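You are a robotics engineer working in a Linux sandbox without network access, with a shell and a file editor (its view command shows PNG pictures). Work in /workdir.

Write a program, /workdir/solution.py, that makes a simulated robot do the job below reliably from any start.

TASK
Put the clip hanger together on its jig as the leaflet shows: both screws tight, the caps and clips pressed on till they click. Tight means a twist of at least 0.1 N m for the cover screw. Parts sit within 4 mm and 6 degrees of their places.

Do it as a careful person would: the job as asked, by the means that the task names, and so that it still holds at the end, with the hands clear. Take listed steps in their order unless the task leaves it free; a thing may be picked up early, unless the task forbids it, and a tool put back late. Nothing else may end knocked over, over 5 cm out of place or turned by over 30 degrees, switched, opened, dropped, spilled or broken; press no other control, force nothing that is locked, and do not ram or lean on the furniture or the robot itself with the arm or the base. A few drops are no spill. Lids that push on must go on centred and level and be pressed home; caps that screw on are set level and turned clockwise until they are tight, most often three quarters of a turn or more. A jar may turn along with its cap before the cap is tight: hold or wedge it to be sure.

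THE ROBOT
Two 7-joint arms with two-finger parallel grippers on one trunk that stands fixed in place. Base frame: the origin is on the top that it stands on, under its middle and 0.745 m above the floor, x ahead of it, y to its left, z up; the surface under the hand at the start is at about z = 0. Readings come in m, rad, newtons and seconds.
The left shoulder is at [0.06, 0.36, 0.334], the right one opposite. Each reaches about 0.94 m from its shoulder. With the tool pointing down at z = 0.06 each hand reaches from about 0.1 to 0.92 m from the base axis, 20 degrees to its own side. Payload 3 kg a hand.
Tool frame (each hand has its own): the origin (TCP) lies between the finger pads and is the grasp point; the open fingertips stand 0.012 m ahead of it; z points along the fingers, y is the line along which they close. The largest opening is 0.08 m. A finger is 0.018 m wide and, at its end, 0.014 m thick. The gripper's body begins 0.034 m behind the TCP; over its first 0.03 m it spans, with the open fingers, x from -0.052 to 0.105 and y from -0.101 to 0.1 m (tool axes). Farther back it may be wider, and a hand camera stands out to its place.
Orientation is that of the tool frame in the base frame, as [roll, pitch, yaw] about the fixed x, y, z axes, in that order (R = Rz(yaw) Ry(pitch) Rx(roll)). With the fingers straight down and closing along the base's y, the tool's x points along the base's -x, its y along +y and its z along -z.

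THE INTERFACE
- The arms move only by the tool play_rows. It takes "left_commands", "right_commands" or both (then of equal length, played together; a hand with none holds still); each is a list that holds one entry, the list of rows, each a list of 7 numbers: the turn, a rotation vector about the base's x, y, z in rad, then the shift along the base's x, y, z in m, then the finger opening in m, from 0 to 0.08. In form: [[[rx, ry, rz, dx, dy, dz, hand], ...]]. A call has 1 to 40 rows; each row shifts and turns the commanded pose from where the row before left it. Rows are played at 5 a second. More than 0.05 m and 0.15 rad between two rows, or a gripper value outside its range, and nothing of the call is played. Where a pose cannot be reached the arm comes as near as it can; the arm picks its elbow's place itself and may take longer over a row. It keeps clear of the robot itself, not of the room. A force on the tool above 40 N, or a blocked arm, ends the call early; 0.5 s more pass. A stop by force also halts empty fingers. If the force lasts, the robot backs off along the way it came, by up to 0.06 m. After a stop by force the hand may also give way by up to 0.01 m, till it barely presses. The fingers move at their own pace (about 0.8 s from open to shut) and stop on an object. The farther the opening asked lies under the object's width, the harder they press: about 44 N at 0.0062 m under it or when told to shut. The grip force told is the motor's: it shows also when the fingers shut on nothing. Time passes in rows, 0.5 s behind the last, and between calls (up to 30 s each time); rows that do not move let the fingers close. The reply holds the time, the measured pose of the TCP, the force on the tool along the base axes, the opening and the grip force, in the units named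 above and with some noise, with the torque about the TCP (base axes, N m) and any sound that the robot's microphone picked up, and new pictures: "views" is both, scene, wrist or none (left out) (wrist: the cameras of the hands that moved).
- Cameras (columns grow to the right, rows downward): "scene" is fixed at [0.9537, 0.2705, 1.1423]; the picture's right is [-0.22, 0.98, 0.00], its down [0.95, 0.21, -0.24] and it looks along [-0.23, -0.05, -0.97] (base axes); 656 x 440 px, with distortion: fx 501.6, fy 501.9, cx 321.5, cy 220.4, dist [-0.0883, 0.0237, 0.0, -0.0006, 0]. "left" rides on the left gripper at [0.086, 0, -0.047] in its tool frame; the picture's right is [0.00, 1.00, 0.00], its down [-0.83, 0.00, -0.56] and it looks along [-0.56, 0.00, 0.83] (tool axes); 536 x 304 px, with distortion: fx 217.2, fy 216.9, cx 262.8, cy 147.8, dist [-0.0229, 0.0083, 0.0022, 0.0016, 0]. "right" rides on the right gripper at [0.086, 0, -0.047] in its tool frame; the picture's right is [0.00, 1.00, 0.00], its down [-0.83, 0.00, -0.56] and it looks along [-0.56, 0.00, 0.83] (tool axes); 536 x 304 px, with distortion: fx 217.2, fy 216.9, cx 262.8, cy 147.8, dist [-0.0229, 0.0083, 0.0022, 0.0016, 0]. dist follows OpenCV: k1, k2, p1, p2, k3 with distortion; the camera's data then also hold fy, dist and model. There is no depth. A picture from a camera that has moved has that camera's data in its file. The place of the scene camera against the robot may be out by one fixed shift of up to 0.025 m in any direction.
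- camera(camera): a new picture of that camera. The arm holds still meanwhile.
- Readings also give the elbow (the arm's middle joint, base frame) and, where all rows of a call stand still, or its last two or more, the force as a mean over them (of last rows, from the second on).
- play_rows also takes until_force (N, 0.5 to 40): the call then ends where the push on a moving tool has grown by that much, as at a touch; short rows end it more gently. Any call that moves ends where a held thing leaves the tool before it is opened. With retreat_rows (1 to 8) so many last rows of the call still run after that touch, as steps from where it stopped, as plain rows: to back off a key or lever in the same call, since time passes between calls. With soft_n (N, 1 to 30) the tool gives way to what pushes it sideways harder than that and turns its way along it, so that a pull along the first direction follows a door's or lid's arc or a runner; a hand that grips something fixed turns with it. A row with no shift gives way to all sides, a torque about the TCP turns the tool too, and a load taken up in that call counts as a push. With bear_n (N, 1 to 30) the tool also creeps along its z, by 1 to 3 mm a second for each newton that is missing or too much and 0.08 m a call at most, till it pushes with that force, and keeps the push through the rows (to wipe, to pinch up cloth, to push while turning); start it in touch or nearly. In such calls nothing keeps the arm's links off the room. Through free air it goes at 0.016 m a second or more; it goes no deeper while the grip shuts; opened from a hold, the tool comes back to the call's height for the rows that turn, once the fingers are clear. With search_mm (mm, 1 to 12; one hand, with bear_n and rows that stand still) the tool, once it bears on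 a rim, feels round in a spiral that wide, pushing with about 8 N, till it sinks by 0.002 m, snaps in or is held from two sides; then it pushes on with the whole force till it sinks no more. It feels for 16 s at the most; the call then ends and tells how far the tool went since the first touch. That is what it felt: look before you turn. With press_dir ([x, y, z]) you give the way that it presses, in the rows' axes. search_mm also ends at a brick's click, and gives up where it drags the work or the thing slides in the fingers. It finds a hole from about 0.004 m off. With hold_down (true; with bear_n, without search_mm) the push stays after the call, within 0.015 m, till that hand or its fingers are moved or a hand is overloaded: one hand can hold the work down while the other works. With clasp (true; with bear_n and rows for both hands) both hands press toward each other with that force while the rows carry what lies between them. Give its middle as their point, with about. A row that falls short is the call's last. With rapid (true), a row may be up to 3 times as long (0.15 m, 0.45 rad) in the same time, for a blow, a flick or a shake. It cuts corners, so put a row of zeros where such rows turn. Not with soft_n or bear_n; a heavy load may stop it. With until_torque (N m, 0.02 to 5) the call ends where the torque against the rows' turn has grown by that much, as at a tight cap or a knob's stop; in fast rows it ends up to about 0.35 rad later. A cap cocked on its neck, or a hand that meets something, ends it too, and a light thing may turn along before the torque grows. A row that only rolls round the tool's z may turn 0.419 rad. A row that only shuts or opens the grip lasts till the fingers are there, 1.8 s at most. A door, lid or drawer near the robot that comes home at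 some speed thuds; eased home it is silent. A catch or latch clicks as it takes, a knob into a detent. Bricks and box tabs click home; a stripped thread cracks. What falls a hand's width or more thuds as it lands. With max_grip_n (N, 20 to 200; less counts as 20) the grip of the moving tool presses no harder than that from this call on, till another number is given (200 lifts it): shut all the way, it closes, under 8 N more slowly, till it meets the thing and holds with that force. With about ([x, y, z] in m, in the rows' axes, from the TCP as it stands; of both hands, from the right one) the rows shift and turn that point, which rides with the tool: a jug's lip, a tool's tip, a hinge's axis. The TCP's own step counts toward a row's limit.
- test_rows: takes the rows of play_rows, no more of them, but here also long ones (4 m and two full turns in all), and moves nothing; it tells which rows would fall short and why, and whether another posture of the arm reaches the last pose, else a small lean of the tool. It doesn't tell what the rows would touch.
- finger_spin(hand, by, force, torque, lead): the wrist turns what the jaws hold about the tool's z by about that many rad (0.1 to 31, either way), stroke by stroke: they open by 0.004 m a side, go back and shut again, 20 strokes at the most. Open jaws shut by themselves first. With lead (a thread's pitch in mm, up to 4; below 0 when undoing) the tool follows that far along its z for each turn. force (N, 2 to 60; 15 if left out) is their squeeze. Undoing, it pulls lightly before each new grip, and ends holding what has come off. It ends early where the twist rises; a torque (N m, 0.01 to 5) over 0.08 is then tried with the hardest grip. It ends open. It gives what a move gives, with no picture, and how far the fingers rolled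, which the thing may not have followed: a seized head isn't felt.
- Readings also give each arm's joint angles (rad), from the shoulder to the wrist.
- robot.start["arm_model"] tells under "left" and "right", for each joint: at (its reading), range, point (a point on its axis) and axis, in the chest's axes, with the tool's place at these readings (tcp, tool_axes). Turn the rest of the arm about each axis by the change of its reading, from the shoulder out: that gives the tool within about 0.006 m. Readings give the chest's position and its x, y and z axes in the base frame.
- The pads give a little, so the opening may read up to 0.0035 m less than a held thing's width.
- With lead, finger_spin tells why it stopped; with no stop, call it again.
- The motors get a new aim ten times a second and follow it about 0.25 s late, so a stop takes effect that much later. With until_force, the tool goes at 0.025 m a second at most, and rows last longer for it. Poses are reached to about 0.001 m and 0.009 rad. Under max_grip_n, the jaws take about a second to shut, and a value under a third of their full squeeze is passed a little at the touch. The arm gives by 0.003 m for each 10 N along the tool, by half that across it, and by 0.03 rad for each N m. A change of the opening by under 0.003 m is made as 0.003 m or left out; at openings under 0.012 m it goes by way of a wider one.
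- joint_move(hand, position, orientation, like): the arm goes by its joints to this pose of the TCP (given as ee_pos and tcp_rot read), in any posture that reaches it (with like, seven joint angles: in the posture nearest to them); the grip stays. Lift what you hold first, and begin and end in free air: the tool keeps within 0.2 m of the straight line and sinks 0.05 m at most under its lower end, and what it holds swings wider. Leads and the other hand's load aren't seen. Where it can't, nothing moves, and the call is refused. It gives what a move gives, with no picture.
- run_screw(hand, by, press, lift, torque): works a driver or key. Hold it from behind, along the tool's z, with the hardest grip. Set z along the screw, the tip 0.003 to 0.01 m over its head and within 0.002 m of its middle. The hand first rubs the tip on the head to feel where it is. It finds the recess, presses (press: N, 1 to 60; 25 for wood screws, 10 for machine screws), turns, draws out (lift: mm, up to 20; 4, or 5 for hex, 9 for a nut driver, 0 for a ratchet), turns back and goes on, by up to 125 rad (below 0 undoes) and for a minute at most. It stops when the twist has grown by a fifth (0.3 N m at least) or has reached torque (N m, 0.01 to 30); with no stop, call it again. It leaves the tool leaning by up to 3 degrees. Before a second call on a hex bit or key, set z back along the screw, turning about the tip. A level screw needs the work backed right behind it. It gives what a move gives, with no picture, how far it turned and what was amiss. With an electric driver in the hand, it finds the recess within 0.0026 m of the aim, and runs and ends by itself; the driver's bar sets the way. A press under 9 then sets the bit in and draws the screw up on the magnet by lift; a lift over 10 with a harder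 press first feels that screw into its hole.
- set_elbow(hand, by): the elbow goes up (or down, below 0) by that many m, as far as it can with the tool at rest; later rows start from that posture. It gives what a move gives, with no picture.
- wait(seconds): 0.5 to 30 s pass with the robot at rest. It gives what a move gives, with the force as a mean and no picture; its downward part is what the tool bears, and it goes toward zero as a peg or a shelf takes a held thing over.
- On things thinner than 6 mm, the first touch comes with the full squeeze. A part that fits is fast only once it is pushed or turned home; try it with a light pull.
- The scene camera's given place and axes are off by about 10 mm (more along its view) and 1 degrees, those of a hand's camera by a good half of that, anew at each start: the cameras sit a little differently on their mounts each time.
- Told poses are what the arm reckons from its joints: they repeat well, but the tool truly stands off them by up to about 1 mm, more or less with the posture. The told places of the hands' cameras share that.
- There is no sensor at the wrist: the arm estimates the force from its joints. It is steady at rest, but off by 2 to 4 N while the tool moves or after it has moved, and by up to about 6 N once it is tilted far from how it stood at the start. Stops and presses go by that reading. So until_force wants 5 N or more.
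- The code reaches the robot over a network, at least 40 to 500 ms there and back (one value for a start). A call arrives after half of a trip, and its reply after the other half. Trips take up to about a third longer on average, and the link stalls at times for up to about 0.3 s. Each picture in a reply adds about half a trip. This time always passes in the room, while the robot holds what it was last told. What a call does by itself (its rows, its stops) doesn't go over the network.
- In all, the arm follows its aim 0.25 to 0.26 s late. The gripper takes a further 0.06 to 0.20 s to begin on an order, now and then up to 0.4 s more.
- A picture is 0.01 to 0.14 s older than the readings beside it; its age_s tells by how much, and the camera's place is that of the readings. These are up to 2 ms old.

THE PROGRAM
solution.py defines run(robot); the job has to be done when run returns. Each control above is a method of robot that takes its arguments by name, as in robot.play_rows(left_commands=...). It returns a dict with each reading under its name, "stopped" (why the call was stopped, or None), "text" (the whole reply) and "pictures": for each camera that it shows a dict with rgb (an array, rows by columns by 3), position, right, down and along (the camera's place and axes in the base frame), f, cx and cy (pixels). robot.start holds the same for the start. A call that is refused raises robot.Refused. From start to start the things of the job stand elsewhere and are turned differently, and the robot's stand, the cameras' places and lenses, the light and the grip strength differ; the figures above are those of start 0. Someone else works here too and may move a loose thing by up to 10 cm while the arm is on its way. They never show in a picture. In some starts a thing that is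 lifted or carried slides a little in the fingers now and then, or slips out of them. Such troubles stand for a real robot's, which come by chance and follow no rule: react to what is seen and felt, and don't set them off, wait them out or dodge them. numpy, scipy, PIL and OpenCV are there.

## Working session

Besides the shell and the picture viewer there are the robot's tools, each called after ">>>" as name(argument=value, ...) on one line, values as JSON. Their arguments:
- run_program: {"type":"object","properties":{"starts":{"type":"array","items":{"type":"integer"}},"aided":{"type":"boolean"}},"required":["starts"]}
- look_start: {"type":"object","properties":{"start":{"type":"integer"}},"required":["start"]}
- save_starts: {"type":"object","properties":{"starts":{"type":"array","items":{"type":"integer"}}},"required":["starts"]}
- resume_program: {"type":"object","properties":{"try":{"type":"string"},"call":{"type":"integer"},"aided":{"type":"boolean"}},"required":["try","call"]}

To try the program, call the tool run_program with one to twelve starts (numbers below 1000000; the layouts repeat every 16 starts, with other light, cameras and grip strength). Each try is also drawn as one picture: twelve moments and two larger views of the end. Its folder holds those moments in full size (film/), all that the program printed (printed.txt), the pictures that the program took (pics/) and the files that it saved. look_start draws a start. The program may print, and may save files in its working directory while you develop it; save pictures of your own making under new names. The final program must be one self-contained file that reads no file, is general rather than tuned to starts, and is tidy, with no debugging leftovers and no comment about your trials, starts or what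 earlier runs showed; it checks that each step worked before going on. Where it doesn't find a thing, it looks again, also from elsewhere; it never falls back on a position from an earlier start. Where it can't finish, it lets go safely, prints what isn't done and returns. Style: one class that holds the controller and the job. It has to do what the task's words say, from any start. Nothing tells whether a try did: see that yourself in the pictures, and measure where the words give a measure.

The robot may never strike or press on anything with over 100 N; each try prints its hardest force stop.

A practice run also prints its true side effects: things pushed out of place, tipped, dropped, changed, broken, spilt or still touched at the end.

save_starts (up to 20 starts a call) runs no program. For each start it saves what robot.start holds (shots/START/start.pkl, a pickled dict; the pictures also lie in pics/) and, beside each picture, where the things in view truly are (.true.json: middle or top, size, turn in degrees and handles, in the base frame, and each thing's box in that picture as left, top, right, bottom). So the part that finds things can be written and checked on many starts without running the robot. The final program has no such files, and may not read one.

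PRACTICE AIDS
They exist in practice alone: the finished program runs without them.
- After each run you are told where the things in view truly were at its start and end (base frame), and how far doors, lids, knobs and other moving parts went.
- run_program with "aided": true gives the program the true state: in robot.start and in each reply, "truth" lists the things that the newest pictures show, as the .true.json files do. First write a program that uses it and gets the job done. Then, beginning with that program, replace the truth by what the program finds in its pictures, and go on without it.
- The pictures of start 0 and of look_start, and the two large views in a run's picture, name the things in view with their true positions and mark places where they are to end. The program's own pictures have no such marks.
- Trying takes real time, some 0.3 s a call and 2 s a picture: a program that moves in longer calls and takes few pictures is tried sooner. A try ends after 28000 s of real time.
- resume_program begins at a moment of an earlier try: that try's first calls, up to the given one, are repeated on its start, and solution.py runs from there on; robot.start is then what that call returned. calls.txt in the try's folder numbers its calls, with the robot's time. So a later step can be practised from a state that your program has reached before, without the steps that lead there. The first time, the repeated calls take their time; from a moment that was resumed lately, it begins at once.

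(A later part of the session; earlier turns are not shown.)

```bash
cd /workdir && cat src/a_geometry* src/b_models* src/c_camera*
```

```text
"""Puts the clip hanger together on its jig.

Lengths are in mm, angles in degrees and poses are 4 x 4 matrices in the base frame. The jig's frame has its
origin on the table under the middle of the yoke's nest, x along the yoke and y toward the hook.
"""
from contextlib import suppress
from types import SimpleNamespace

import cv2
import numpy as np
from scipy import ndimage
from scipy.optimize import least_squares
from scipy.spatial import cKDTree
from scipy.spatial.transform import Rotation

inv = np.linalg.inv
norm = np.linalg.norm


# ---------------------------------------------------------------- geometry

def shift(x=0.0, y=0.0, z=0.0):
    matrix = np.eye(4)
    matrix[:3, 3] = x, y, z
    return matrix


def spin(x=0.0, y=0.0, z=0.0):
    """The turn by a rotation vector."""
    matrix = np.eye(4)
    matrix[:3, :3] = cv2.Rodrigues(np.radians([x, y, z], dtype=float))[0]
    return matrix


def frame(x=0.0, y=0.0, z=0.0, yaw=0.0):
    return shift(x, y, z) @ spin(z=yaw)


def turn_of(pose):
    return Rotation.from_matrix(pose[:3, :3]).as_rotvec(degrees=True)


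def yaw_of(pose):
    return np.degrees(np.arctan2(pose[1, 0] - pose[0, 1], pose[0, 0] + pose[1, 1]))


def tilt_of(pose):
    return np.degrees(np.arccos(np.clip(pose[2, 2], -1, 1)))


def level(pose):
    return frame(*pose[:3, 3], yaw_of(pose))


def wrap(angle):
    return (angle + 180) % 360 - 180


def apply(pose, points):
    return np.asarray(points, float) @ pose[:3, :3].T + pose[:3, 3]


def unit(vectors):
    return vectors / np.maximum(norm(vectors, axis=-1, keepdims=True), 1e-9)


def nudge(pose, step):
    """The pose shifted by step[:3] and turned about its origin by step[3:], both along the base's axes."""
    moved = spin(*step[3:6]) @ pose
    moved[:3, 3] = pose[:3, 3] + step[:3]
    return moved


def gap(start, end):
    """The step by which nudge takes start to end."""
    return np.r_[end[:3, 3] - start[:3, 3], turn_of(end @ inv(start))]


def drift(points, pose, other):
    """How far sideways the points of a thing lie apart in two of its poses, at the most."""
    return norm((apply(pose, points) - apply(other, points))[:, :2], axis=1).max()


def best_of(trials):
    """Of tuples that begin with a score, the one with the highest."""
    return max(trials, key=lambda trial: trial[0])


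def box(x, y, length, width):
    return [(x + sx * length / 2, y + sy * width / 2) for sx, sy in ((-1, -1), (1, -1), (1, 1), (-1, 1))]


def arc(x, y, radius, angles):
    return [(x + radius * np.cos(a), y + radius * np.sin(a)) for a in np.radians(angles)]


def disc(x, y, diameter):
    return arc(x, y, diameter / 2, np.arange(0, 360, 20))


def mirrored(outline):
    return [(-x, y) for x, y in outline[::-1]]


def strip(a, b, width):
    """The outline of a straight piece from a to b."""
    a, b = np.array(a, float), np.array(b, float)
    side = unit(b - a)[::-1] * [width / 2, -width / 2]
    return [a + side, b + side, b - side, a - side]


def rim(outline, z, step=4.0, trim=3.0):
    """Edge samples (point, outward normal, tangent) along a counter-clockwise outline, clear of its corners."""
    corners = np.array(outline, float)
    samples = []
    for a, b in zip(corners, np.roll(corners, -1, axis=0)):
        length, along = norm(b - a), unit(b - a)
        count = max(1, round((length - 2 * trim) / step))
        for s in length / 2 + (np.arange(count) - (count - 1) / 2) * (length - 2 * trim) / count:
            samples.append([*(a + s * along), z, along[1], -along[0], 0, *along, 0])
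    return np.array(samples)


def bore(x, y, diameter, z, count=14):
    """Edge samples round a hole; their normals point into it."""
    return np.array([[x + c * diameter / 2, y + s * diameter / 2, z, -c, -s, 0, -s, c, 0]
                     for c, s in arc(0, 0, 1, np.arange(count) * 360 / count)])


def carried(pose, edges):
    """Edge samples as they lie in the frame in which their thing has this pose."""
    return np.c_[apply(pose, edges[:, :3]), edges[:, 3:6] @ pose[:3, :3].T, edges[:, 6:] @ pose[:3, :3].T]


# ---------------------------------------------------------------- the robot and the work

HANDS = ("left", "right")
DOWN = np.diag([-1.0, 1.0, -1.0, 1.0])
LENS = np.array([-86.0, 0.0, 47.0])
SIGHT = np.array([0.5624, 0.0, -0.8269])
TIP = 12.0
WIDE = 80.0
STIFFNESS = 2.4
JOINT_MARGINS = [0.15] * 6 + [0.03]
PARKS = {"left": frame(430, 620, 320), "right": frame(430, -480, 320)}
CORNER = np.array([-200.0, -900.0])
BODY = np.array([(x, y, z) for x in (-30, -10, 10, 30) for y in range(-102, 103, 12) for z in (34, 95)]
                + [(x, y, z) for x in (43, 55) for y in (-15, 0, 15) for z in (43, 83)]
                + [(x, y, z) for x in (-112, -101, -90, -78) for y in (-17, -6, 6, 17) for z in (50, 85)]
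                + [(x, 0, 70) for x in (-66, -54, -42)]
                + [(x, y, z) for x, y in disc(0, 0, 110) for z in (100, 160)], float)
BALL = np.array([(x, y, z) for z in (0, -0.5, -0.8, -0.97) for x, y in disc(0, 0, 2 * np.sqrt(1 - z * z))])


def model(solids, edges=None, grips=(), colours=(), face=(), levels=(0, 0), turn=360, rods=()):
    """A thing's shape in its own frame.

    solids: convex prisms (outline, bottom, top); edges: what the cameras measure; grips: how it can be held;
    face: the outlines that have its colours from above, between the two levels; turn: its symmetry;
    rods: its round brass pieces (one end, the other end, radius).
    """
    skin = [(*point, z) for outline, low, high in solids for z in (low, high)
            for a, b in zip(outline, np.roll(outline, -1, axis=0))
            for point in np.linspace(a, b, int(norm(b - a) / 10) + 1, endpoint=False)]
    low, high = np.min(skin, axis=0), np.max(skin, axis=0)
    prisms = [np.array([(x, y, z) for x, y in outline for z in (low, high)], float) for outline, low, high in solids]
    return SimpleNamespace(prisms=prisms, edges=edges, grips=grips, colours=colours, face=face, levels=levels, turn=turn,
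                           rods=rods, skin=np.array(skin), middle=(low + high) / 2, size=norm(high - low))


def grip(x, y, z, yaws, width, slack, cost=0.0):
    """Grips at one place, with the fingertips down at z or up to slack higher; those at no cost suit assembly."""
    return [SimpleNamespace(pose=frame(x, y, z, yaw), width=width, slack=slack, cost=cost, play=2,
                            leans=(0, -10, 10, -20, 20, -30, 30)) for yaw in yaws]


def screw_model():
    """A lying screw is moved in any grip; to stand it up, the leaning fingers take its head by their tips."""
    grips = grip(3, 0, 0.5, [0, 180], 11, 2, 1) + grip(1, 0, 0.5, [30, -30, 150, -150], 14, 2, 2)
    grips += grip(0, 0, 0.5, [90, -90], 17, 2, 2) + grip(0, 0, 0.5, [60, -60, 120, -120], 17, 2, 2.5)
    for each in grips:
        each.pose, each.play = inv(LYING) @ each.pose, 8
    upright, = grip(0, 0, 13, [0], 11, 0)
    upright.pose, upright.leans = upright.pose @ spin(y=-29) @ shift(-2.3, 0, -0.9), (0,)
    return model([(disc(0, 0, 4.4), 0, 2), (disc(0, 0, 5.6), 2, 11), (disc(0, 0, 11), 11, 15)], None, grips + [upright],
                 turn=1)


def arm_model(side):
    def sided(outline):
        return outline if side > 0 else mirrored(outline)

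    root = sided([(9, -18), (55, -20), (60, 16), (9, 18)])
    limb = sided([(55, -20), (165, -75), (182, -72), (184, -54), (60, 16)])
    outline = sided([(9, -18), (55, -20), (165, -75), (182, -72), (184, -54), (60, 16), (9, 18)])
    outward = 90 + 90 * side
    return model([(root, 0, 14), (limb, 0, 14), (disc(side * STUD[0], STUD[1], 6), 14, 33)],
                 np.vstack([rim(outline, 14, trim=5), bore(side * 24, 0, 11.5, 14, 20), bore(side * 46, 0, 5.7, 14)]),
                 grip(side * 35, -1, 4, [outward], 36, 3) + grip(side * 35, -1, 4, [outward + 180], 36, 3, 2)
                 + [each for x, y, width, cost in ((85, -17, 33, 1), (115, -32, 31, 1), (150, -51, 29, 2))
                    for each in grip(side * x, y, 3, [-side * 28, 180 - side * 28], width, 6.5, cost)]
                 + grip(side * STUD[0], STUD[1], 16, ROUND, 6, 2, 5), ["wood", "brass"], [root, limb], (1, 13))


def hook_model():
    block = box(0, 0, 16.1, 32.4)
    path = [(0, 19), (0, 44), (4, 51.9)] + arc(0, 77.8, 23.8, np.linspace(-50, 205, 14))
    wire = [strip(a, b, 3.6) for a, b in zip(path, path[1:])]
    return model([(block, 0, 14)] + [(piece, 5.8, 9.4) for piece in wire],
                 np.vstack([rim(block, 14, 2.5, 2.5), bore(0, 0, 6.3, 14)]),
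                 grip(0, 16, 3, [-90], 16, 4) + grip(0, 5, 3, [-90, 90], 16, 7, 1) + grip(0, 32, 2, [-90, 90], 3.6, 3, 4),
                 ["brass", "wire"], [block] + wire, (6, 7), rods=[((*a, 7.6), (*b, 7.6), 1.8) for a, b in zip(path, path[1:])])


def bar_model():
    """A grip suits the bar's assembly if it leaves a ridge in sight of the hand's camera."""
    grips = grip(0, -28, 2, [0, 180], 14, 3)
    for x, yaw, cost in ((-25, 0, 0.5), (25, 180, 0.5), (-50, 0, 0.9), (50, 180, 0.9)):
        grips += grip(x, -28, 2, [yaw], 14, 3, cost) + grip(x, -28, 2, [yaw + 180], 14, 3, cost + 0.5)
    half = [(137, -35), (177, -7), (177, 10), (160, 10), (130, -21)]
    pieces = [box(0, -28, 270, 14), half, mirrored(half)]
    return model([(piece, 0, 12) for piece in pieces] + [(box(x, -28, 4, 13), 12, 15) for x in RIDGES],
                 np.vstack([rim(half + mirrored(half), 12, 6, 5)]),
                 grips, ["brown"], pieces, (1, 11),
                 rods=[((x, -34, 13.2), (x, -22, 13.2), 2.1) for x in RIDGES])


LYING_AXIS = 4.3
LYING = shift(z=LYING_AXIS) @ spin(y=74) @ shift(z=-7.5)
ROUND = range(0, 360, 30)
STUD = 166.0, -59.8
RIDGES = -100, -70, 70, 100
PLATE_TOP = 12.0
PLATE = box(0, -11, 390, 200)
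BLOCKS = ([(box(x, y, 24, 6), PLATE_TOP, 16.4) for x in (-35, 35) for y in (-22, 22)]
          + [(box(x, 0, 6, 24), PLATE_TOP, 16.4) for x in (-60, 60)]
          + [(box(x, -55, 40, 40), PLATE_TOP, 16.2) for x in (-160, 160)] + [(box(0, 78, 64, 8), PLATE_TOP, 21.8)])
GUIDES = [(side * x, y) for side in (-1, 1) for x, y in ((5.5, 38), (131, -21), (115, -57))]
BOLTS = [(side * 183, y) for side in (-1, 1) for y in (77, 30)]
FITTINGS = (BLOCKS + [(disc(x, y, 7), PLATE_TOP, 31) for x, y in GUIDES]
            + [(disc(x, y, 14), PLATE_TOP, 14) for x, y in BOLTS])
BOARD_BLOCKS = [(box(-35, 103.5, 60, 8), 8, 18), (box(-35, -83, 20, 84), 8, 17),
                (box(40, 47, 38, 10), 8, 18), (box(40, 117, 38, 10), 8, 18)]
FLAT = box(0, 0, 110, 34)
MODELS = {
    "jig": model([(PLATE, 0, PLATE_TOP)] + FITTINGS, np.vstack([rim(outline, z, trim=2.0) for outline, _, z in BLOCKS]),
                 (), ["wood"], [outline for outline, _, _ in BLOCKS], (14, 16)),
    "blocks": model(FITTINGS),
    "plate": model([(PLATE, 0, PLATE_TOP)], None, (), ["green"], [PLATE], (8, PLATE_TOP), 180),
    "board": model([(box(0, 0, 140, 295), 0, 8)] + BOARD_BLOCKS, 
                   np.vstack([rim(outline, z) for outline, _, z in BOARD_BLOCKS[:2]]), (), ["wood", "brass"],
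                   [box(0, 0, 140, 295)], (2, 8), 180),
    "leaflet": model([(box(0, y, 430, 9), 0, min(272, 20 + 1.73 * y)) for y in range(-4, 165, 8)]
                     + [(box(0, 180, 430, 40), 0, 10)]),
    "screwdriver": model([(disc(0, 0, 95), 0, 40), (disc(0, 0, 60), 0, 108)], None, (), ["red"],
                         [disc(0, 0, 34)], (75, 95), 1),
    "base": model([(disc(0, 0, 190), 0, 700)]),
    "yoke": model([(FLAT, 0, 4), (disc(0, 0, 5.5), 4, 15.5)] + [(disc(x, 0, 10), 4, 18) for x in (-24, 24)]
                  + [(disc(x, 0, 4.5), 4, 23) for x in (-46, 46)],
                  np.vstack([rim(FLAT, 4, trim=4)] + [bore(x, 0, 5.1, 18) for x in (-24, 24)]),
                  grip(0, 0, 0.5, [0, 180], 34, 1.2)
                  + [each for x in (-24, 24) for each in grip(x, 0, 6, [-30, 0, 30, 150, 180, 210], 10, 4, 1)],
                  ["brass"], [FLAT], (1, 4), 180),
    "hook": hook_model(),
    "right arm": arm_model(1),
    "left arm": arm_model(-1),
    "cover": model([(FLAT, 0, 5)],
                   np.vstack([rim(FLAT, 5, trim=4)] + [bore(side * x, 0, diameter, 5) for side in (-1, 1)
                                                       for x, diameter in ((24, 6.6), (46, 5.8))]),
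                   grip(0, 0, 0.5, [0, 180], 34, 1.5)
                   + [each for x in (-20, 20, -40, 40) for each in grip(x, 0, 0.5, [0, 180], 34, 2.5, 1 + abs(x) / 20)],
                   ["brass"], [FLAT], (1, 4), 180),
    "screw": screw_model(),
    "bar": bar_model(),
    "cap": model([(disc(0, 0, 16), 0, 13), (disc(0, 0, 12.8), 13, 15.5)],
                 bore(0, 0, 12.8, 15, 24) * [1, 1, 1, -1, -1, 1, 1, 1, 1], grip(0, 0, 5, ROUND, 16, 3),
                 ["brass"], [disc(0, 0, 16)], (3, 11), 1),
    "clip": model([(box(0, -10, 24, 61.5), 0, 14)], rim(box(0, -10, 24, 61.5), 14, 3, 2.5),
                  grip(0, -10, 5, [0, 180], 61.5, 3) + grip(0, -10, 4, [90, -90], 24, 4, 1), (),
                  [box(0, -10, 24, 61.5)], (0, 14))}

PANELS = ([(-94, 35), (30, 15), (44, 64), (-80, 84)], box(126.5, 49, 115, 58),
          [(-197, 216), (-114, 202), (-105, 235), (-187, 248)], [(-196, 32), (-115, 18), (-106, 49), (-188, 64)],
          box(-100, 120, 200, 46), [(5, 120), (87, 106), (96, 139), (14, 152)], box(0, 204, 200, 41),
          [(106, 120), (187, 106), (197, 139), (115, 152)], [(106, 207), (188, 193), (197, 226), (115, 239)])
PARTS = ["cover", "yoke", "right arm", "left arm", "bar", "hook", "cap", "cap", "clip", "clip", "screw", "screw"]
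STEPS = [("yoke", ("yoke", 0, 5)), ("hook", ("hook", 0, 12)), ("right arm", ("right arm", 1, 19)),
         ("left arm", ("left arm", -1, 19)), ("cover", ("cover", 0, 5)), ("right screw", ("screw", 1, 6)),
         ("left screw", ("screw", -1, 6)), ("tightening of the screws", None), ("bar", ("bar", 0, 19)),
         ("right cap", ("cap", 1, 5)), ("left cap", ("cap", -1, 5)), ("right clip", ("clip", 1, 10)),
         ("left clip", ("clip", -1, 10))]
SURE = {"clip": 0.66, "screw": 0.5, "hook": 0.4, "cap": 0.5}
NEAR = {"bar": 220, "left arm": 160, "right arm": 160, "screw": 100, "cap": 110, "clip": 120}
ACROSS = {"clip": 0, "bar": 90}
LEVEL = 5, 5, 0.01, 0.01, 0.01, 5
FREE = 5, 5, 5, 8, 8, 5


# ---------------------------------------------------------------- pictures

def project(view, points):
    """Pixels of points in the base frame; points behind the camera land far outside the picture."""
    local = (points - view.pose[:3, 3]) @ view.pose[:3, :3]
    depth = np.maximum(local[..., 2], 1.0)
    flat = local[..., :2] / depth[..., None]
    inner = flat / np.maximum(norm(flat, axis=-1, keepdims=True) / 1.5, 1)
    x, y = inner[..., 0], inner[..., 1]
    k1, k2, p1, p2, k3 = view.lens
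    r = x * x + y * y
    scale = r * (k1 + r * (k2 + r * k3))
    bend = x * scale + 2 * p1 * x * y + p2 * (r + 2 * x * x), y * scale + p1 * (r + 2 * y * y) + 2 * p2 * x * y
    pixels = (flat + np.stack(bend, -1)) * view.matrix.diagonal()[:2] + view.matrix[:2, 2]
    return np.where(local[..., 2:] > 1.0, pixels, -1e4)


def shadow(view, prism):
    """The outline in the picture of that part of a convex body which lies in front of the camera."""
    depth = (prism - view.pose[:3, 3]) @ view.pose[:3, 2] - 5
    front, back = np.flatnonzero(depth > 0), np.flatnonzero(depth <= 0)
    cuts = [prism[a] + (prism[b] - prism[a]) * depth[a] / (depth[a] - depth[b]) for a in front for b in back]
    if not len(front):
        return np.full((1, 1, 2), -999, np.int32)
    return cv2.convexHull(project(view, np.vstack([prism[front]] + cuts)).round().astype(np.int32))


def ground(view, pixels, z):
    """Where the rays through pixels meet the level plane at height z."""
    flat = cv2.undistortPoints(np.asarray(pixels, float).reshape(-1, 1, 2), view.matrix, view.lens)[:, 0]
    rays = np.c_[flat, np.ones(len(flat))] @ view.pose[:3, :3].T
    return view.pose[:3, 3] + rays * ((z - view.pose[2, 3]) / np.minimum(rays[:, 2:], -1e-3))


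def sample(image, pixels, smooth=cv2.INTER_LINEAR):
    """The image's values at an array of pixels of any shape; zero outside the image."""
    pixels = np.asarray(pixels, np.float32)
    values = cv2.remap(image, pixels.reshape(-1, pixels.shape[-2], 2), None, smooth)
    return values.reshape(pixels.shape[:-1] + image.shape[2:])


def ramp(values, low, high):
    return np.clip((values - low) / (high - low), 0, 1)
```

```bash
cd /workdir && cat src/d_vision*
```

```text
RED = np.float32([1, 0, 0])
YELLOW = np.float32([0.7, 0.7, -1.4])
TINTS = {"bar": np.float32([2, -2, 0])}


def colours(rgb, cast):
    """Maps from 0 to 1 of the work's colours in a picture with this colour cast."""
    rgb = cv2.GaussianBlur(rgb, (0, 0), 0.7) + 4
    warm = np.log(rgb[..., 0] / rgb[..., 1]) - cast[0]
    yellow = np.log(rgb[..., 1] / rgb[..., 2]) - cast[1]
    light = rgb.mean(2)
    warm = np.maximum(warm, 0.19 * ramp(rgb[..., 0], 240, 255) * ramp(yellow, 0.15, 0.3) - (rgb[..., 0] < 240))
    brass = ramp(yellow - 2 * warm + ramp(rgb[..., 1], 220, 245), 0.12, 0.26) * ramp(warm, -0.1, -0.04)
    brass *= ramp(yellow, 0.2, 0.35) * ramp(light, 25, 40)
    brown = ramp(1.2 * warm - yellow, -0.06, 0.03)
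    wood = np.float32(ramp(warm, 0.04, 0.11) * ramp(yellow, 0.14, 0.26) * ramp(light, 25, 45) * (1 - brown))
    maps = {"green": ramp(-warm, 0.08, 0.16) * ramp(yellow, 0.03, 0.1) * ramp(light, 15, 25),
            "wood": wood * (1 - brass),
            "brass": brass,
            "wire": cv2.morphologyEx(wood, cv2.MORPH_TOPHAT, np.ones((7, 7))),
            "brown": brown * ramp(warm, 0.1, 0.22) * ramp(-warm, -0.8, -0.65),
            "red": ramp(warm - yellow, 0.3, 0.45) * ramp(light, 15, 25),
            "print": ramp(-warm, 0.0, 0.06) * ramp(yellow, 0.04, 0.1),
            "grey": ramp(-np.hypot(warm, yellow), -0.16, -0.08)}
    return {name: np.float32(image) for name, image in maps.items()}


def cast_of(rgb):
    """The colour cast of a picture, from its greyest pixels."""
    rgb = cv2.blur(rgb, (3, 3)).reshape(-1, 3) + 4
    chroma = -np.diff(np.log(rgb[(rgb.mean(1) > 55) & (rgb.mean(1) < 200)]))
    cast = np.zeros(2)
    for reach in (0.22, 0.12, 0.06):
        cast = np.median(chroma[norm(chroma - cast, axis=1) < reach], axis=0)
    return cast


def masked(view, things, margin):
    """The view without the pixels that show these things, or lie within about margin mm of them."""
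    clear = view.clear.copy()
    for thing in things:
        distance = norm(apply(thing.pose, thing.model.middle) - view.pose[:3, 3])
        grown = min(int(2 * margin * view.matrix[0, 0] / distance), 60)
        for prism in thing.model.prisms:
            hull = shadow(view, apply(thing.pose, prism))
            cv2.fillConvexPoly(clear, hull, 0)
            cv2.polylines(clear, [hull], True, 0, grown + 1)
    return SimpleNamespace(**{**vars(view), "clear": clear})


def plane(centre, reach, cell, z):
    """A square grid of points on the level plane at height z; x grows with the column and y with the row."""
    steps = np.arange(-reach, reach + cell, cell)
    return np.stack(np.broadcast_arrays(centre[0] + steps[None], centre[1] + steps[:, None], z), -1)


def match(flat, template, grid, yaws):
    """Slides and turns a template over a map on a grid; returns the best score and its pose."""
    middle = (len(template) - 1) / 2
    trials = []
    for yaw in yaws:
        turned = cv2.warpAffine(template, cv2.getRotationMatrix2D((middle, middle), -yaw, 1), template.shape)
        _, score, _, (column, row) = cv2.minMaxLoc(cv2.filter2D(flat, -1, turned, borderType=cv2.BORDER_CONSTANT))
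        trials.append((score, frame(*grid[row, column, :2], 0, yaw)))
    return best_of(trials)


def stencil(outlines, cell, band=6.0, slack=2.0):
    """A template that is positive inside the outlines and negative in a band around them; a perfect fit gives 1."""
    fine = cell / 3
    half = 3 * int((max(norm(outline, axis=1).max() for outline in outlines) + slack + band) / cell + 2) + 1
    inside = np.zeros((2 * half + 1,) * 2, np.uint8)
    for outline in outlines:
        cv2.fillPoly(inside, [np.round((np.array(outline) / fine + half) * 16).astype(np.int32)], 1, shift=4)
    away = ndimage.distance_transform_edt(1 - inside) * fine
    around = (away > slack) & (away <= slack + band)
    weights = np.float32(0.5 * inside / inside.sum() - 0.5 * around / around.sum())
    return 9 * cv2.resize(weights, None, fx=1 / 3, fy=1 / 3, interpolation=cv2.INTER_AREA)


def evidence(view, kind):
    return np.minimum(sum(view.maps[colour] for colour in MODELS[kind].colours), 1)


def mosaic(views, images, grid):
    """The images laid out on the grid; where they overlap, the one that looks straight down counts most."""
    total, weights = 0, 1e-9
    for view, image in zip(views, images):
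        pixels = project(view, grid)
        steepness = (view.pose[2, 3] / norm(grid - view.pose[:3, 3], axis=2)) ** 8
        weight = np.float32(steepness * (sample(view.clear, pixels) > 0.99))
        total, weights = total + weight * sample(image, pixels), weights + weight
    return np.float32(total / weights)


def gradient(image):
    return np.dstack([cv2.Scharr(np.float32(image), -1, *axis) / 32 for axis in ((1, 0), (0, 1))])


def slopes(rgb, clear):
    """The direction in which a picture gets darker, fading out where it is nearly even."""
    field = -gradient(cv2.GaussianBlur(np.log(rgb[..., 2] + rgb[..., 0] + 20), (0, 0), 0.9))
    return np.float32(field / np.hypot(norm(field, axis=2), 0.04)[..., None] * clear[..., None])


def spot_colour(views, kind, centre, reach, floor, cell, yaws=None):
    """The likeliest pose of a part that lies at the height floor, by its colour, after its score."""
    part = MODELS[kind]
    images = [2 * evidence(view, kind) - 1 for view in views]
    grid = plane(centre, reach + part.size / 2, cell, floor)
    flat = np.minimum(*(mosaic(views, images, grid + (0, 0, z)) for z in part.levels))
    template = stencil([np.array(outline) - part.middle[:2] for outline in part.face], cell)
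    if yaws is None:
        yaws = np.linspace(0, part.turn, int(part.turn * part.size / cell / 200) + 1, endpoint=False)
    score, pose = match(flat, template, grid, yaws)
    return score, pose @ shift(*-part.middle[:2], floor)


def spot_clip(view, centre, reach, floor):
    """The likeliest pose of a clip, by how much darker it gets all round its grey top, after its score."""
    part, cell = MODELS["clip"], 1.25
    grid = plane(centre, reach + part.size / 2, cell, floor + part.levels[1])
    pixels = project(view, grid)
    grey = cv2.dilate(sample(view.maps["grey"], pixels), np.ones((3, 3)))
    seen = cv2.erode(np.float32(sample(view.clear, pixels) > 0.99), np.ones((5, 5)))
    field = slopes(np.abs(sample(view.rgb, pixels)), seen * grey)
    outflow = gradient(field[..., 0])[..., 0] + gradient(field[..., 1])[..., 1]
    outline = np.array(part.face[0]) - part.middle[:2]
    inside = np.maximum(stencil([outline], cell), 0)
    template = inside / inside.max() * cell / cv2.arcLength(np.float32(outline), True)
    score, pose = match(outflow, template, grid, range(0, 180, 5))
    return score, pose @ shift(*-part.middle[:2], floor)


def spot_screw(view, centre, reach, floor):
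    """The likeliest place of a screw, as a small grey speck on a bright ground, after its score."""
    grid = plane(centre, reach + 20, 1.0, floor + 6)
    pixels = project(view, grid)
    seen = np.float32(sample(view.clear, pixels) > 0.99)
    rgb, grey = sample(view.rgb, pixels), cv2.dilate(sample(view.maps["grey"], pixels), np.ones((5, 5)))
    bright = max(np.percentile(view.rgb[..., 2], 75), 50)
    field = gradient(cv2.GaussianBlur(rgb[..., 2] / bright, (0, 0), 1.0))
    x, y = np.moveaxis(field, 2, 0) * cv2.erode(seen, np.ones((7, 7))) * grey
    a, b, c = (cv2.GaussianBlur(product, (0, 0), 4.0) for product in (x * x, x * y, y * y))
    strength = np.sqrt(np.maximum((a + c) / 2 - np.hypot((a - c) / 2, b), 0))
    lit = cv2.blur((rgb.max(2) > 0.45 * bright) * seen, (41, 41)) / np.maximum(cv2.blur(seen, (41, 41)), 0.1)
    _, score, _, (column, row) = cv2.minMaxLoc(strength * ramp(lit, 0.45, 0.6))
    return 10 * score, shift(*grid[row, column, :2], floor) @ LYING


def silhouette(view, part, pose):
    """Edge samples, in the part's frame, along its outline as the camera sees it."""
    eye = apply(inv(pose), view.pose[:3, 3])
    hulls, samples = [], []
    for prism in part.prisms:
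        pixels = np.float32(project(view, apply(pose, prism)))
        ring = cv2.convexHull(pixels, returnPoints=False).ravel()
        hulls.append(pixels[ring])
        for a, b in zip(ring, np.roll(ring, -1)):
            tangent = unit(prism[b] - prism[a])
            normal = unit(np.cross(tangent, prism[a] - eye))
            normal *= np.sign(normal @ (prism[a] - prism.mean(0)))
            count = min(round(norm(pixels[b] - pixels[a]) / 4 + 0.2), 40)
            samples += [[*(prism[a] + (k + 0.5) / count * (prism[b] - prism[a])), *normal, *tangent] for k in range(count)]
    samples = np.array(samples).reshape(-1, 9)
    beside = project(view, apply(pose, samples[:, :3] + 0.8 * samples[:, 3:6]))
    return samples[[all(cv2.pointPolygonTest(hull, tuple(pixel), False) < 0 for hull in hulls) for pixel in beside]]


def flanks(view, part, pose):
    """Edge samples, in the part's frame, along both sides of its rods as the camera sees them."""
    eye = apply(inv(pose), view.pose[:3, 3])
    samples = []
    for a, b, radius in part.rods:
        along = unit(np.subtract(b, a))
        for point in np.linspace(a, b, max(int(norm(np.subtract(b, a)) / 4), 2) + 2)[1:-1]:
            normal = unit(np.cross(along, point - eye))
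            samples += [[*(point + side * radius * normal), *(side * normal), *along] for side in (-1, 1)]
    return np.array(samples)


def layers_of(view, kind, pose):
    """What fit needs to find a part in a view."""
    part = MODELS[kind]
    layers = [(view, view.rgb @ TINTS.get(kind, RED), part.edges)]
    return layers + [(view, view.rgb @ YELLOW, flanks(view, part, pose))] if part.rods else layers


def traced(view, edges, pose):
    """The pixels of edge samples, with the directions along the edge and outward across it."""
    pixels, ahead, outside = (project(view, apply(pose, edges[:, :3] + step))
                              for step in (0, 0.2 * edges[:, 6:], 0.2 * edges[:, 3:6]))
    along = unit(ahead - pixels)
    across = along[:, ::-1] * [1, -1]
    return pixels, along, across * np.sign(((outside - pixels) * across).sum(1))[:, None]


def search(views, edges, poses, reach, step):
    """Tries the poses at level shifts up to reach; returns the one whose edges show best."""
    offsets = plane((0, 0), reach, step, 0).reshape(-1, 3)
    fields = [slopes(view.rgb, view.clear) for view in views]
    trials = []
    for pose in poses:
        scores = np.zeros(len(offsets))
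        for view, field in zip(views, fields):
            pixels = project(view, apply(pose, edges[:, :3]) + offsets[:, None])
            scores += (sample(field, pixels) * traced(view, edges, pose)[2]).sum((1, 2))
        trials.append((scores.max(), shift(*offsets[scores.argmax()]) @ pose))
    return best_of(trials)[1]


def find_edges(view, image, edges, pose, reach):
    """Seeks each edge sample, bright inside and dark outside, within reach pixels along its normal.

    Returns the pixels found, the normals in the picture, the contrast and whether the sample is in sight.
    """
    pixels, along, across = traced(view, edges, pose)
    steps = np.arange(-reach - 0.75, reach + 0.76, 0.25)
    line = pixels[:, None] + steps[:, None] * across[:, None]
    profile = sum(sample(image, line + side * along[:, None], cv2.INTER_CUBIC) for side in (-0.7, 0, 0.7)) / 3
    fall = profile[:, :-4] - profile[:, 4:]
    peaks = np.where((fall[:, 1:-1] >= fall[:, :-2]) & (fall[:, 1:-1] >= fall[:, 2:]), fall[:, 1:-1], 0)
    index = (peaks * (1 - 0.4 * (steps[3:-3] / reach) ** 2)).argmax(1)
    rows = np.arange(len(edges))
    before, top, after = (fall[rows, index + k] for k in range(3))
    offset = steps[3:-3][index] + np.clip(0.125 * (before - after) / np.minimum(before - 2 * top + after, -1e-6),
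                                          -0.25, 0.25)
    seen = sample(view.clear, line).min(1) > 0.99
    return pixels + offset[:, None] * across, across, peaks[rows, index] * seen, seen


def misfit(view, edges, pose, found):
    """How many pixels each edge that was found lies from where the pose puts it."""
    pixels, across, contrast, _ = found
    return ((project(view, apply(pose, edges[:, :3])) - pixels) * across).sum(1)[contrast > 4]


def fit(layers, pose, spread, reaches):
    """Refines a pose by edges; layers holds triples of a view, an image of it and the edge samples to seek there.

    spread tells how far each of the pose's six numbers may be off, along the thing's own axes.
    Returns the pose and the share of the edges in sight that agree with it.
    """
    spread = np.array(spread, float)
    x = np.zeros(6)
    for reach in reaches:
        found = [find_edges(view, image, edges, pose @ nudge(np.eye(4), x), reach) for view, image, edges in layers]

        def residuals(x):
            trial = pose @ nudge(np.eye(4), x)
            return np.concatenate([misfit(view, edges, trial, each) for (view, _, edges), each in zip(layers, found)]
                                  + [x / spread])

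        x = least_squares(residuals, x, loss="cauchy", f_scale=0.25 * max(reach, 2), x_scale=spread, max_nfev=10).x
    errors = np.abs(residuals(x)[:-6])
    return pose @ nudge(np.eye(4), x), ramp(-errors, -1.3, -0.3).sum() / max(sum(seen.sum() for *_, seen in found), 8)


def calibrate(views, guesses, rough):
    """Fits the camera's error on its mount and the jig's place to pictures of the jig's blocks."""
    edges = MODELS["jig"].edges
    spread = np.array([6, 6, 10, 1, 1, 1, 20, 20, 5.0])
    found = []
    for view, guess in zip(views, guesses):
        own, _ = fit([(view, view.rgb @ RED, edges)], guess, (30, 30, 10, 3, 3, 5), (5, 3, 2, 1.5))
        found.append(find_edges(view, view.rgb @ RED, edges, own, 1.5))

    def jig_at(x):
        return rough @ frame(x[6], x[7], 0, x[8])

    def residuals(x):
        for view in views:
            view.pose = view.told @ nudge(np.eye(4), x[:6])
        return np.concatenate([misfit(view, edges, jig_at(x), each) for view, each in zip(views, found)]
                              + [0.5 * x / spread])

    x = np.zeros(9)
    for loss in ("linear", "soft_l1"):
        x = least_squares(residuals, x, loss=loss, f_scale=0.3, x_scale=spread).x
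    return nudge(np.eye(4), x[:6]), jig_at(x), np.median(np.abs(residuals(x)))


def find_leaflet(views, jig):
    """Finds the leaflet on its stand, somewhere behind the jig, by the green panels on its paper."""
    spots = np.array([(u, v) for u in range(-203, 204, 14) for v in range(4, 270, 12)], float)
    inside = np.any([[cv2.pointPolygonTest(np.float32(panel), tuple(spot), False) > 0 for spot in spots]
                     for panel in PANELS], axis=0)
    weights = np.where(inside, 1 / inside.sum(), -1 / (~inside).sum())
    face = np.c_[spots[:, 0], spots[:, 1] * 0.5, 6 + spots[:, 1] * 0.866]
    maps = [cv2.GaussianBlur(view.maps["print"] * view.clear, (0, 0), 1.5) for view in views]
    best = jig @ shift(0, 270)
    for reach, step, turn in ((360, 12, 6), (18, 4, 1.5), (6, 2, 0.5)):
        steps = np.arange(-reach, reach + 1, step)
        offsets = np.array([(x, y, 0) for x in steps for y in steps if abs(y) < 200], float)
        trials = []
        for yaw in turn * np.arange(-6, 7):
            points = apply(best, offsets[:, None] + apply(spin(z=yaw), face))
            scores = sum(sample(image, project(view, points)) @ weights for view, image in zip(views, maps))
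            trials.append((scores.max(), best @ frame(*offsets[scores.argmax()], yaw)))
        score, best = best_of(trials)
    return score, best


def spot(views, kind, centre, reach, floor):
    """The likeliest pose of a part within reach of the centre, after its score."""
    if MODELS[kind].colours:
        cell = np.clip(reach / 200, 1.0, 3.0) if MODELS[kind].size < 200 else 2.0 + (reach > 200)
        return spot_colour(views, kind, centre, reach, floor, cell)
    finder = spot_clip if kind == "clip" else spot_screw
    return best_of([finder(view, *((centre, reach) if reach < 330 else (view.pose[:2, 3], 330)), floor)
                    for view in views])


def refine(views, kind, pose, spread):
    """A part's exact pose from a rough one, and the share of its edges that agree with it."""
    part = MODELS[kind]
    share = 0
    if part.colours:
        images = [100 * cv2.GaussianBlur(evidence(view, kind), (0, 0), 0.8) for view in views]
        for reaches in ((9, 6), (4, 2)):
            pose, share = fit([(view, image, silhouette(view, part, pose)) for view, image in zip(views, images)],
                              pose, spread, reaches)
    if part.edges is not None:
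        pose, share = fit([layer for view in views for layer in layers_of(view, kind, pose)], pose, spread, (4, 2.5, 1.5))
    return pose, share


def detail(image):
    return cv2.GaussianBlur(image, (0, 0), 1.6) - cv2.GaussianBlur(image, (0, 0), 4.6)


def screw_likeness(flat, ray, yaw):
    """How much each place of a map, half a mm to a cell, looks like a bright screw in its own dark shade."""
    pose, half = spin(z=yaw) @ LYING, 32

    def drawn(prisms):
        mask = np.zeros((2 * half + 1,) * 2, np.uint8)
        for points in (apply(pose, prism) for prism in prisms):
            outline = points[:, :2] - (points[:, 2:] - LYING_AXIS) * ray[:2] / ray[2]
            cv2.fillConvexPoly(mask, cv2.convexHull(np.int32(16 * (2 * outline + half))), 1, shift=4)
        return mask

    body = drawn(MODELS["screw"].prisms)
    recess = drawn([[(x, y, 15) for x, y in disc(0, 0, 9)]] if ray @ pose[:3, 2] < 0 else [])
    window = np.float32(cv2.distanceTransform(1 - body, cv2.DIST_L2, 5) < 8)
    template = detail(np.float32(ramp(cv2.distanceTransform(body, cv2.DIST_L2, 5), 0.6, 4.2) * (1 - recess / 2))) * window
    energy = cv2.matchTemplate(flat * flat, window, cv2.TM_CCORR) + 0.05 * window.sum()
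    return cv2.matchTemplate(flat, template / norm(template), cv2.TM_CCORR) / np.sqrt(energy)


def refine_screw(views, middle, floor):
    """The pose of a screw that lies near the middle, after how well it matches."""
    grid = plane(middle, 25, 0.5, floor + LYING_AXIS + 1.6)
    rays = [np.r_[middle[:2], floor + LYING_AXIS] - view.pose[:3, 3] for view in views]
    flats = []
    for view in views:
        pixels = project(view, grid)
        flat = detail(np.log(sample(view.rgb, pixels, cv2.INTER_CUBIC).mean(2).clip(0) + 20)) * sample(view.clear, pixels)
        flats.append(flat / np.hypot(flat, 0.08))
    yaw = 0
    for changes in (range(0, 360, 12), range(-9, 10, 3)):
        trials = []
        for change in changes:
            likeness = np.mean([screw_likeness(flat, ray, yaw + change) for flat, ray in zip(flats, rays)], axis=0)
            _, score, _, (column, row) = cv2.minMaxLoc(likeness)
            trials.append((score, grid[row + 32, column + 32, :2], yaw + change))
        score, place, yaw = best_of(trials)
    return score, frame(*place, floor, yaw) @ LYING


def patch(view, pose, points):
    """The picture's brightness at points in a thing's frame, and whether nearly all of them are in sight."""
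    pixels = project(view, apply(pose, points))
    return sample(view.rgb, pixels, cv2.INTER_CUBIC).mean(-1).clip(0) + 5, sample(view.clear, pixels).mean() > 0.9


def darkness(views, pose):
    """How dark a brass plate is where the cover has its outer holes and the yoke has pins, from 0 to 1."""
    trials = [(-np.inf, 0)]
    for view in views:
        patches = [patch(view, pose, plane((x, 0), 7, 0.5, 4)) for x in (-46, 46)]
        if all(seen for _, seen in patches):
            trials.append((-norm(view.pose[:3, 3] - pose[:3, 3]),
                           1 - np.mean([np.percentile(light, 3) / np.median(light) for light, _ in patches])))
    return best_of(trials)[1]


def jaw_sign(view, pose):
    """Above zero if a clip has its jaw where its pose puts it, below zero if at the other end.

    The jaw's half is the shorter one, and from the side it shows a dark band over a bright line.
    """
    eye = apply(inv(pose), view.pose[:3, 3])
    rises = []
    for low in (-37, -5):
        light, seen = patch(view, pose, np.array([[(np.sign(eye[0]) * 12, low + y, z) for y in range(23)]
                                                  for z in np.arange(12, 0, -0.5)]))
        profile = np.log(np.median(light, axis=1))
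        rises.append((profile - np.minimum.accumulate(profile)).max() if seen else np.nan)
    offsets = np.linspace(-3, 3, 61)
    light, seen = patch(view, pose, np.array([[(x, y - 10, 14) for x in range(-8, 9)] for y in offsets]))
    groove = offsets[ndimage.gaussian_filter1d(light.mean(1), 4).argmin()] * seen
    aside = abs(eye[0]) > 12 + eye[2] / 5
    return aside * np.nan_to_num(rises[0] - rises[1]) - 0.5 * groove * (abs(groove) < 2.5)
```

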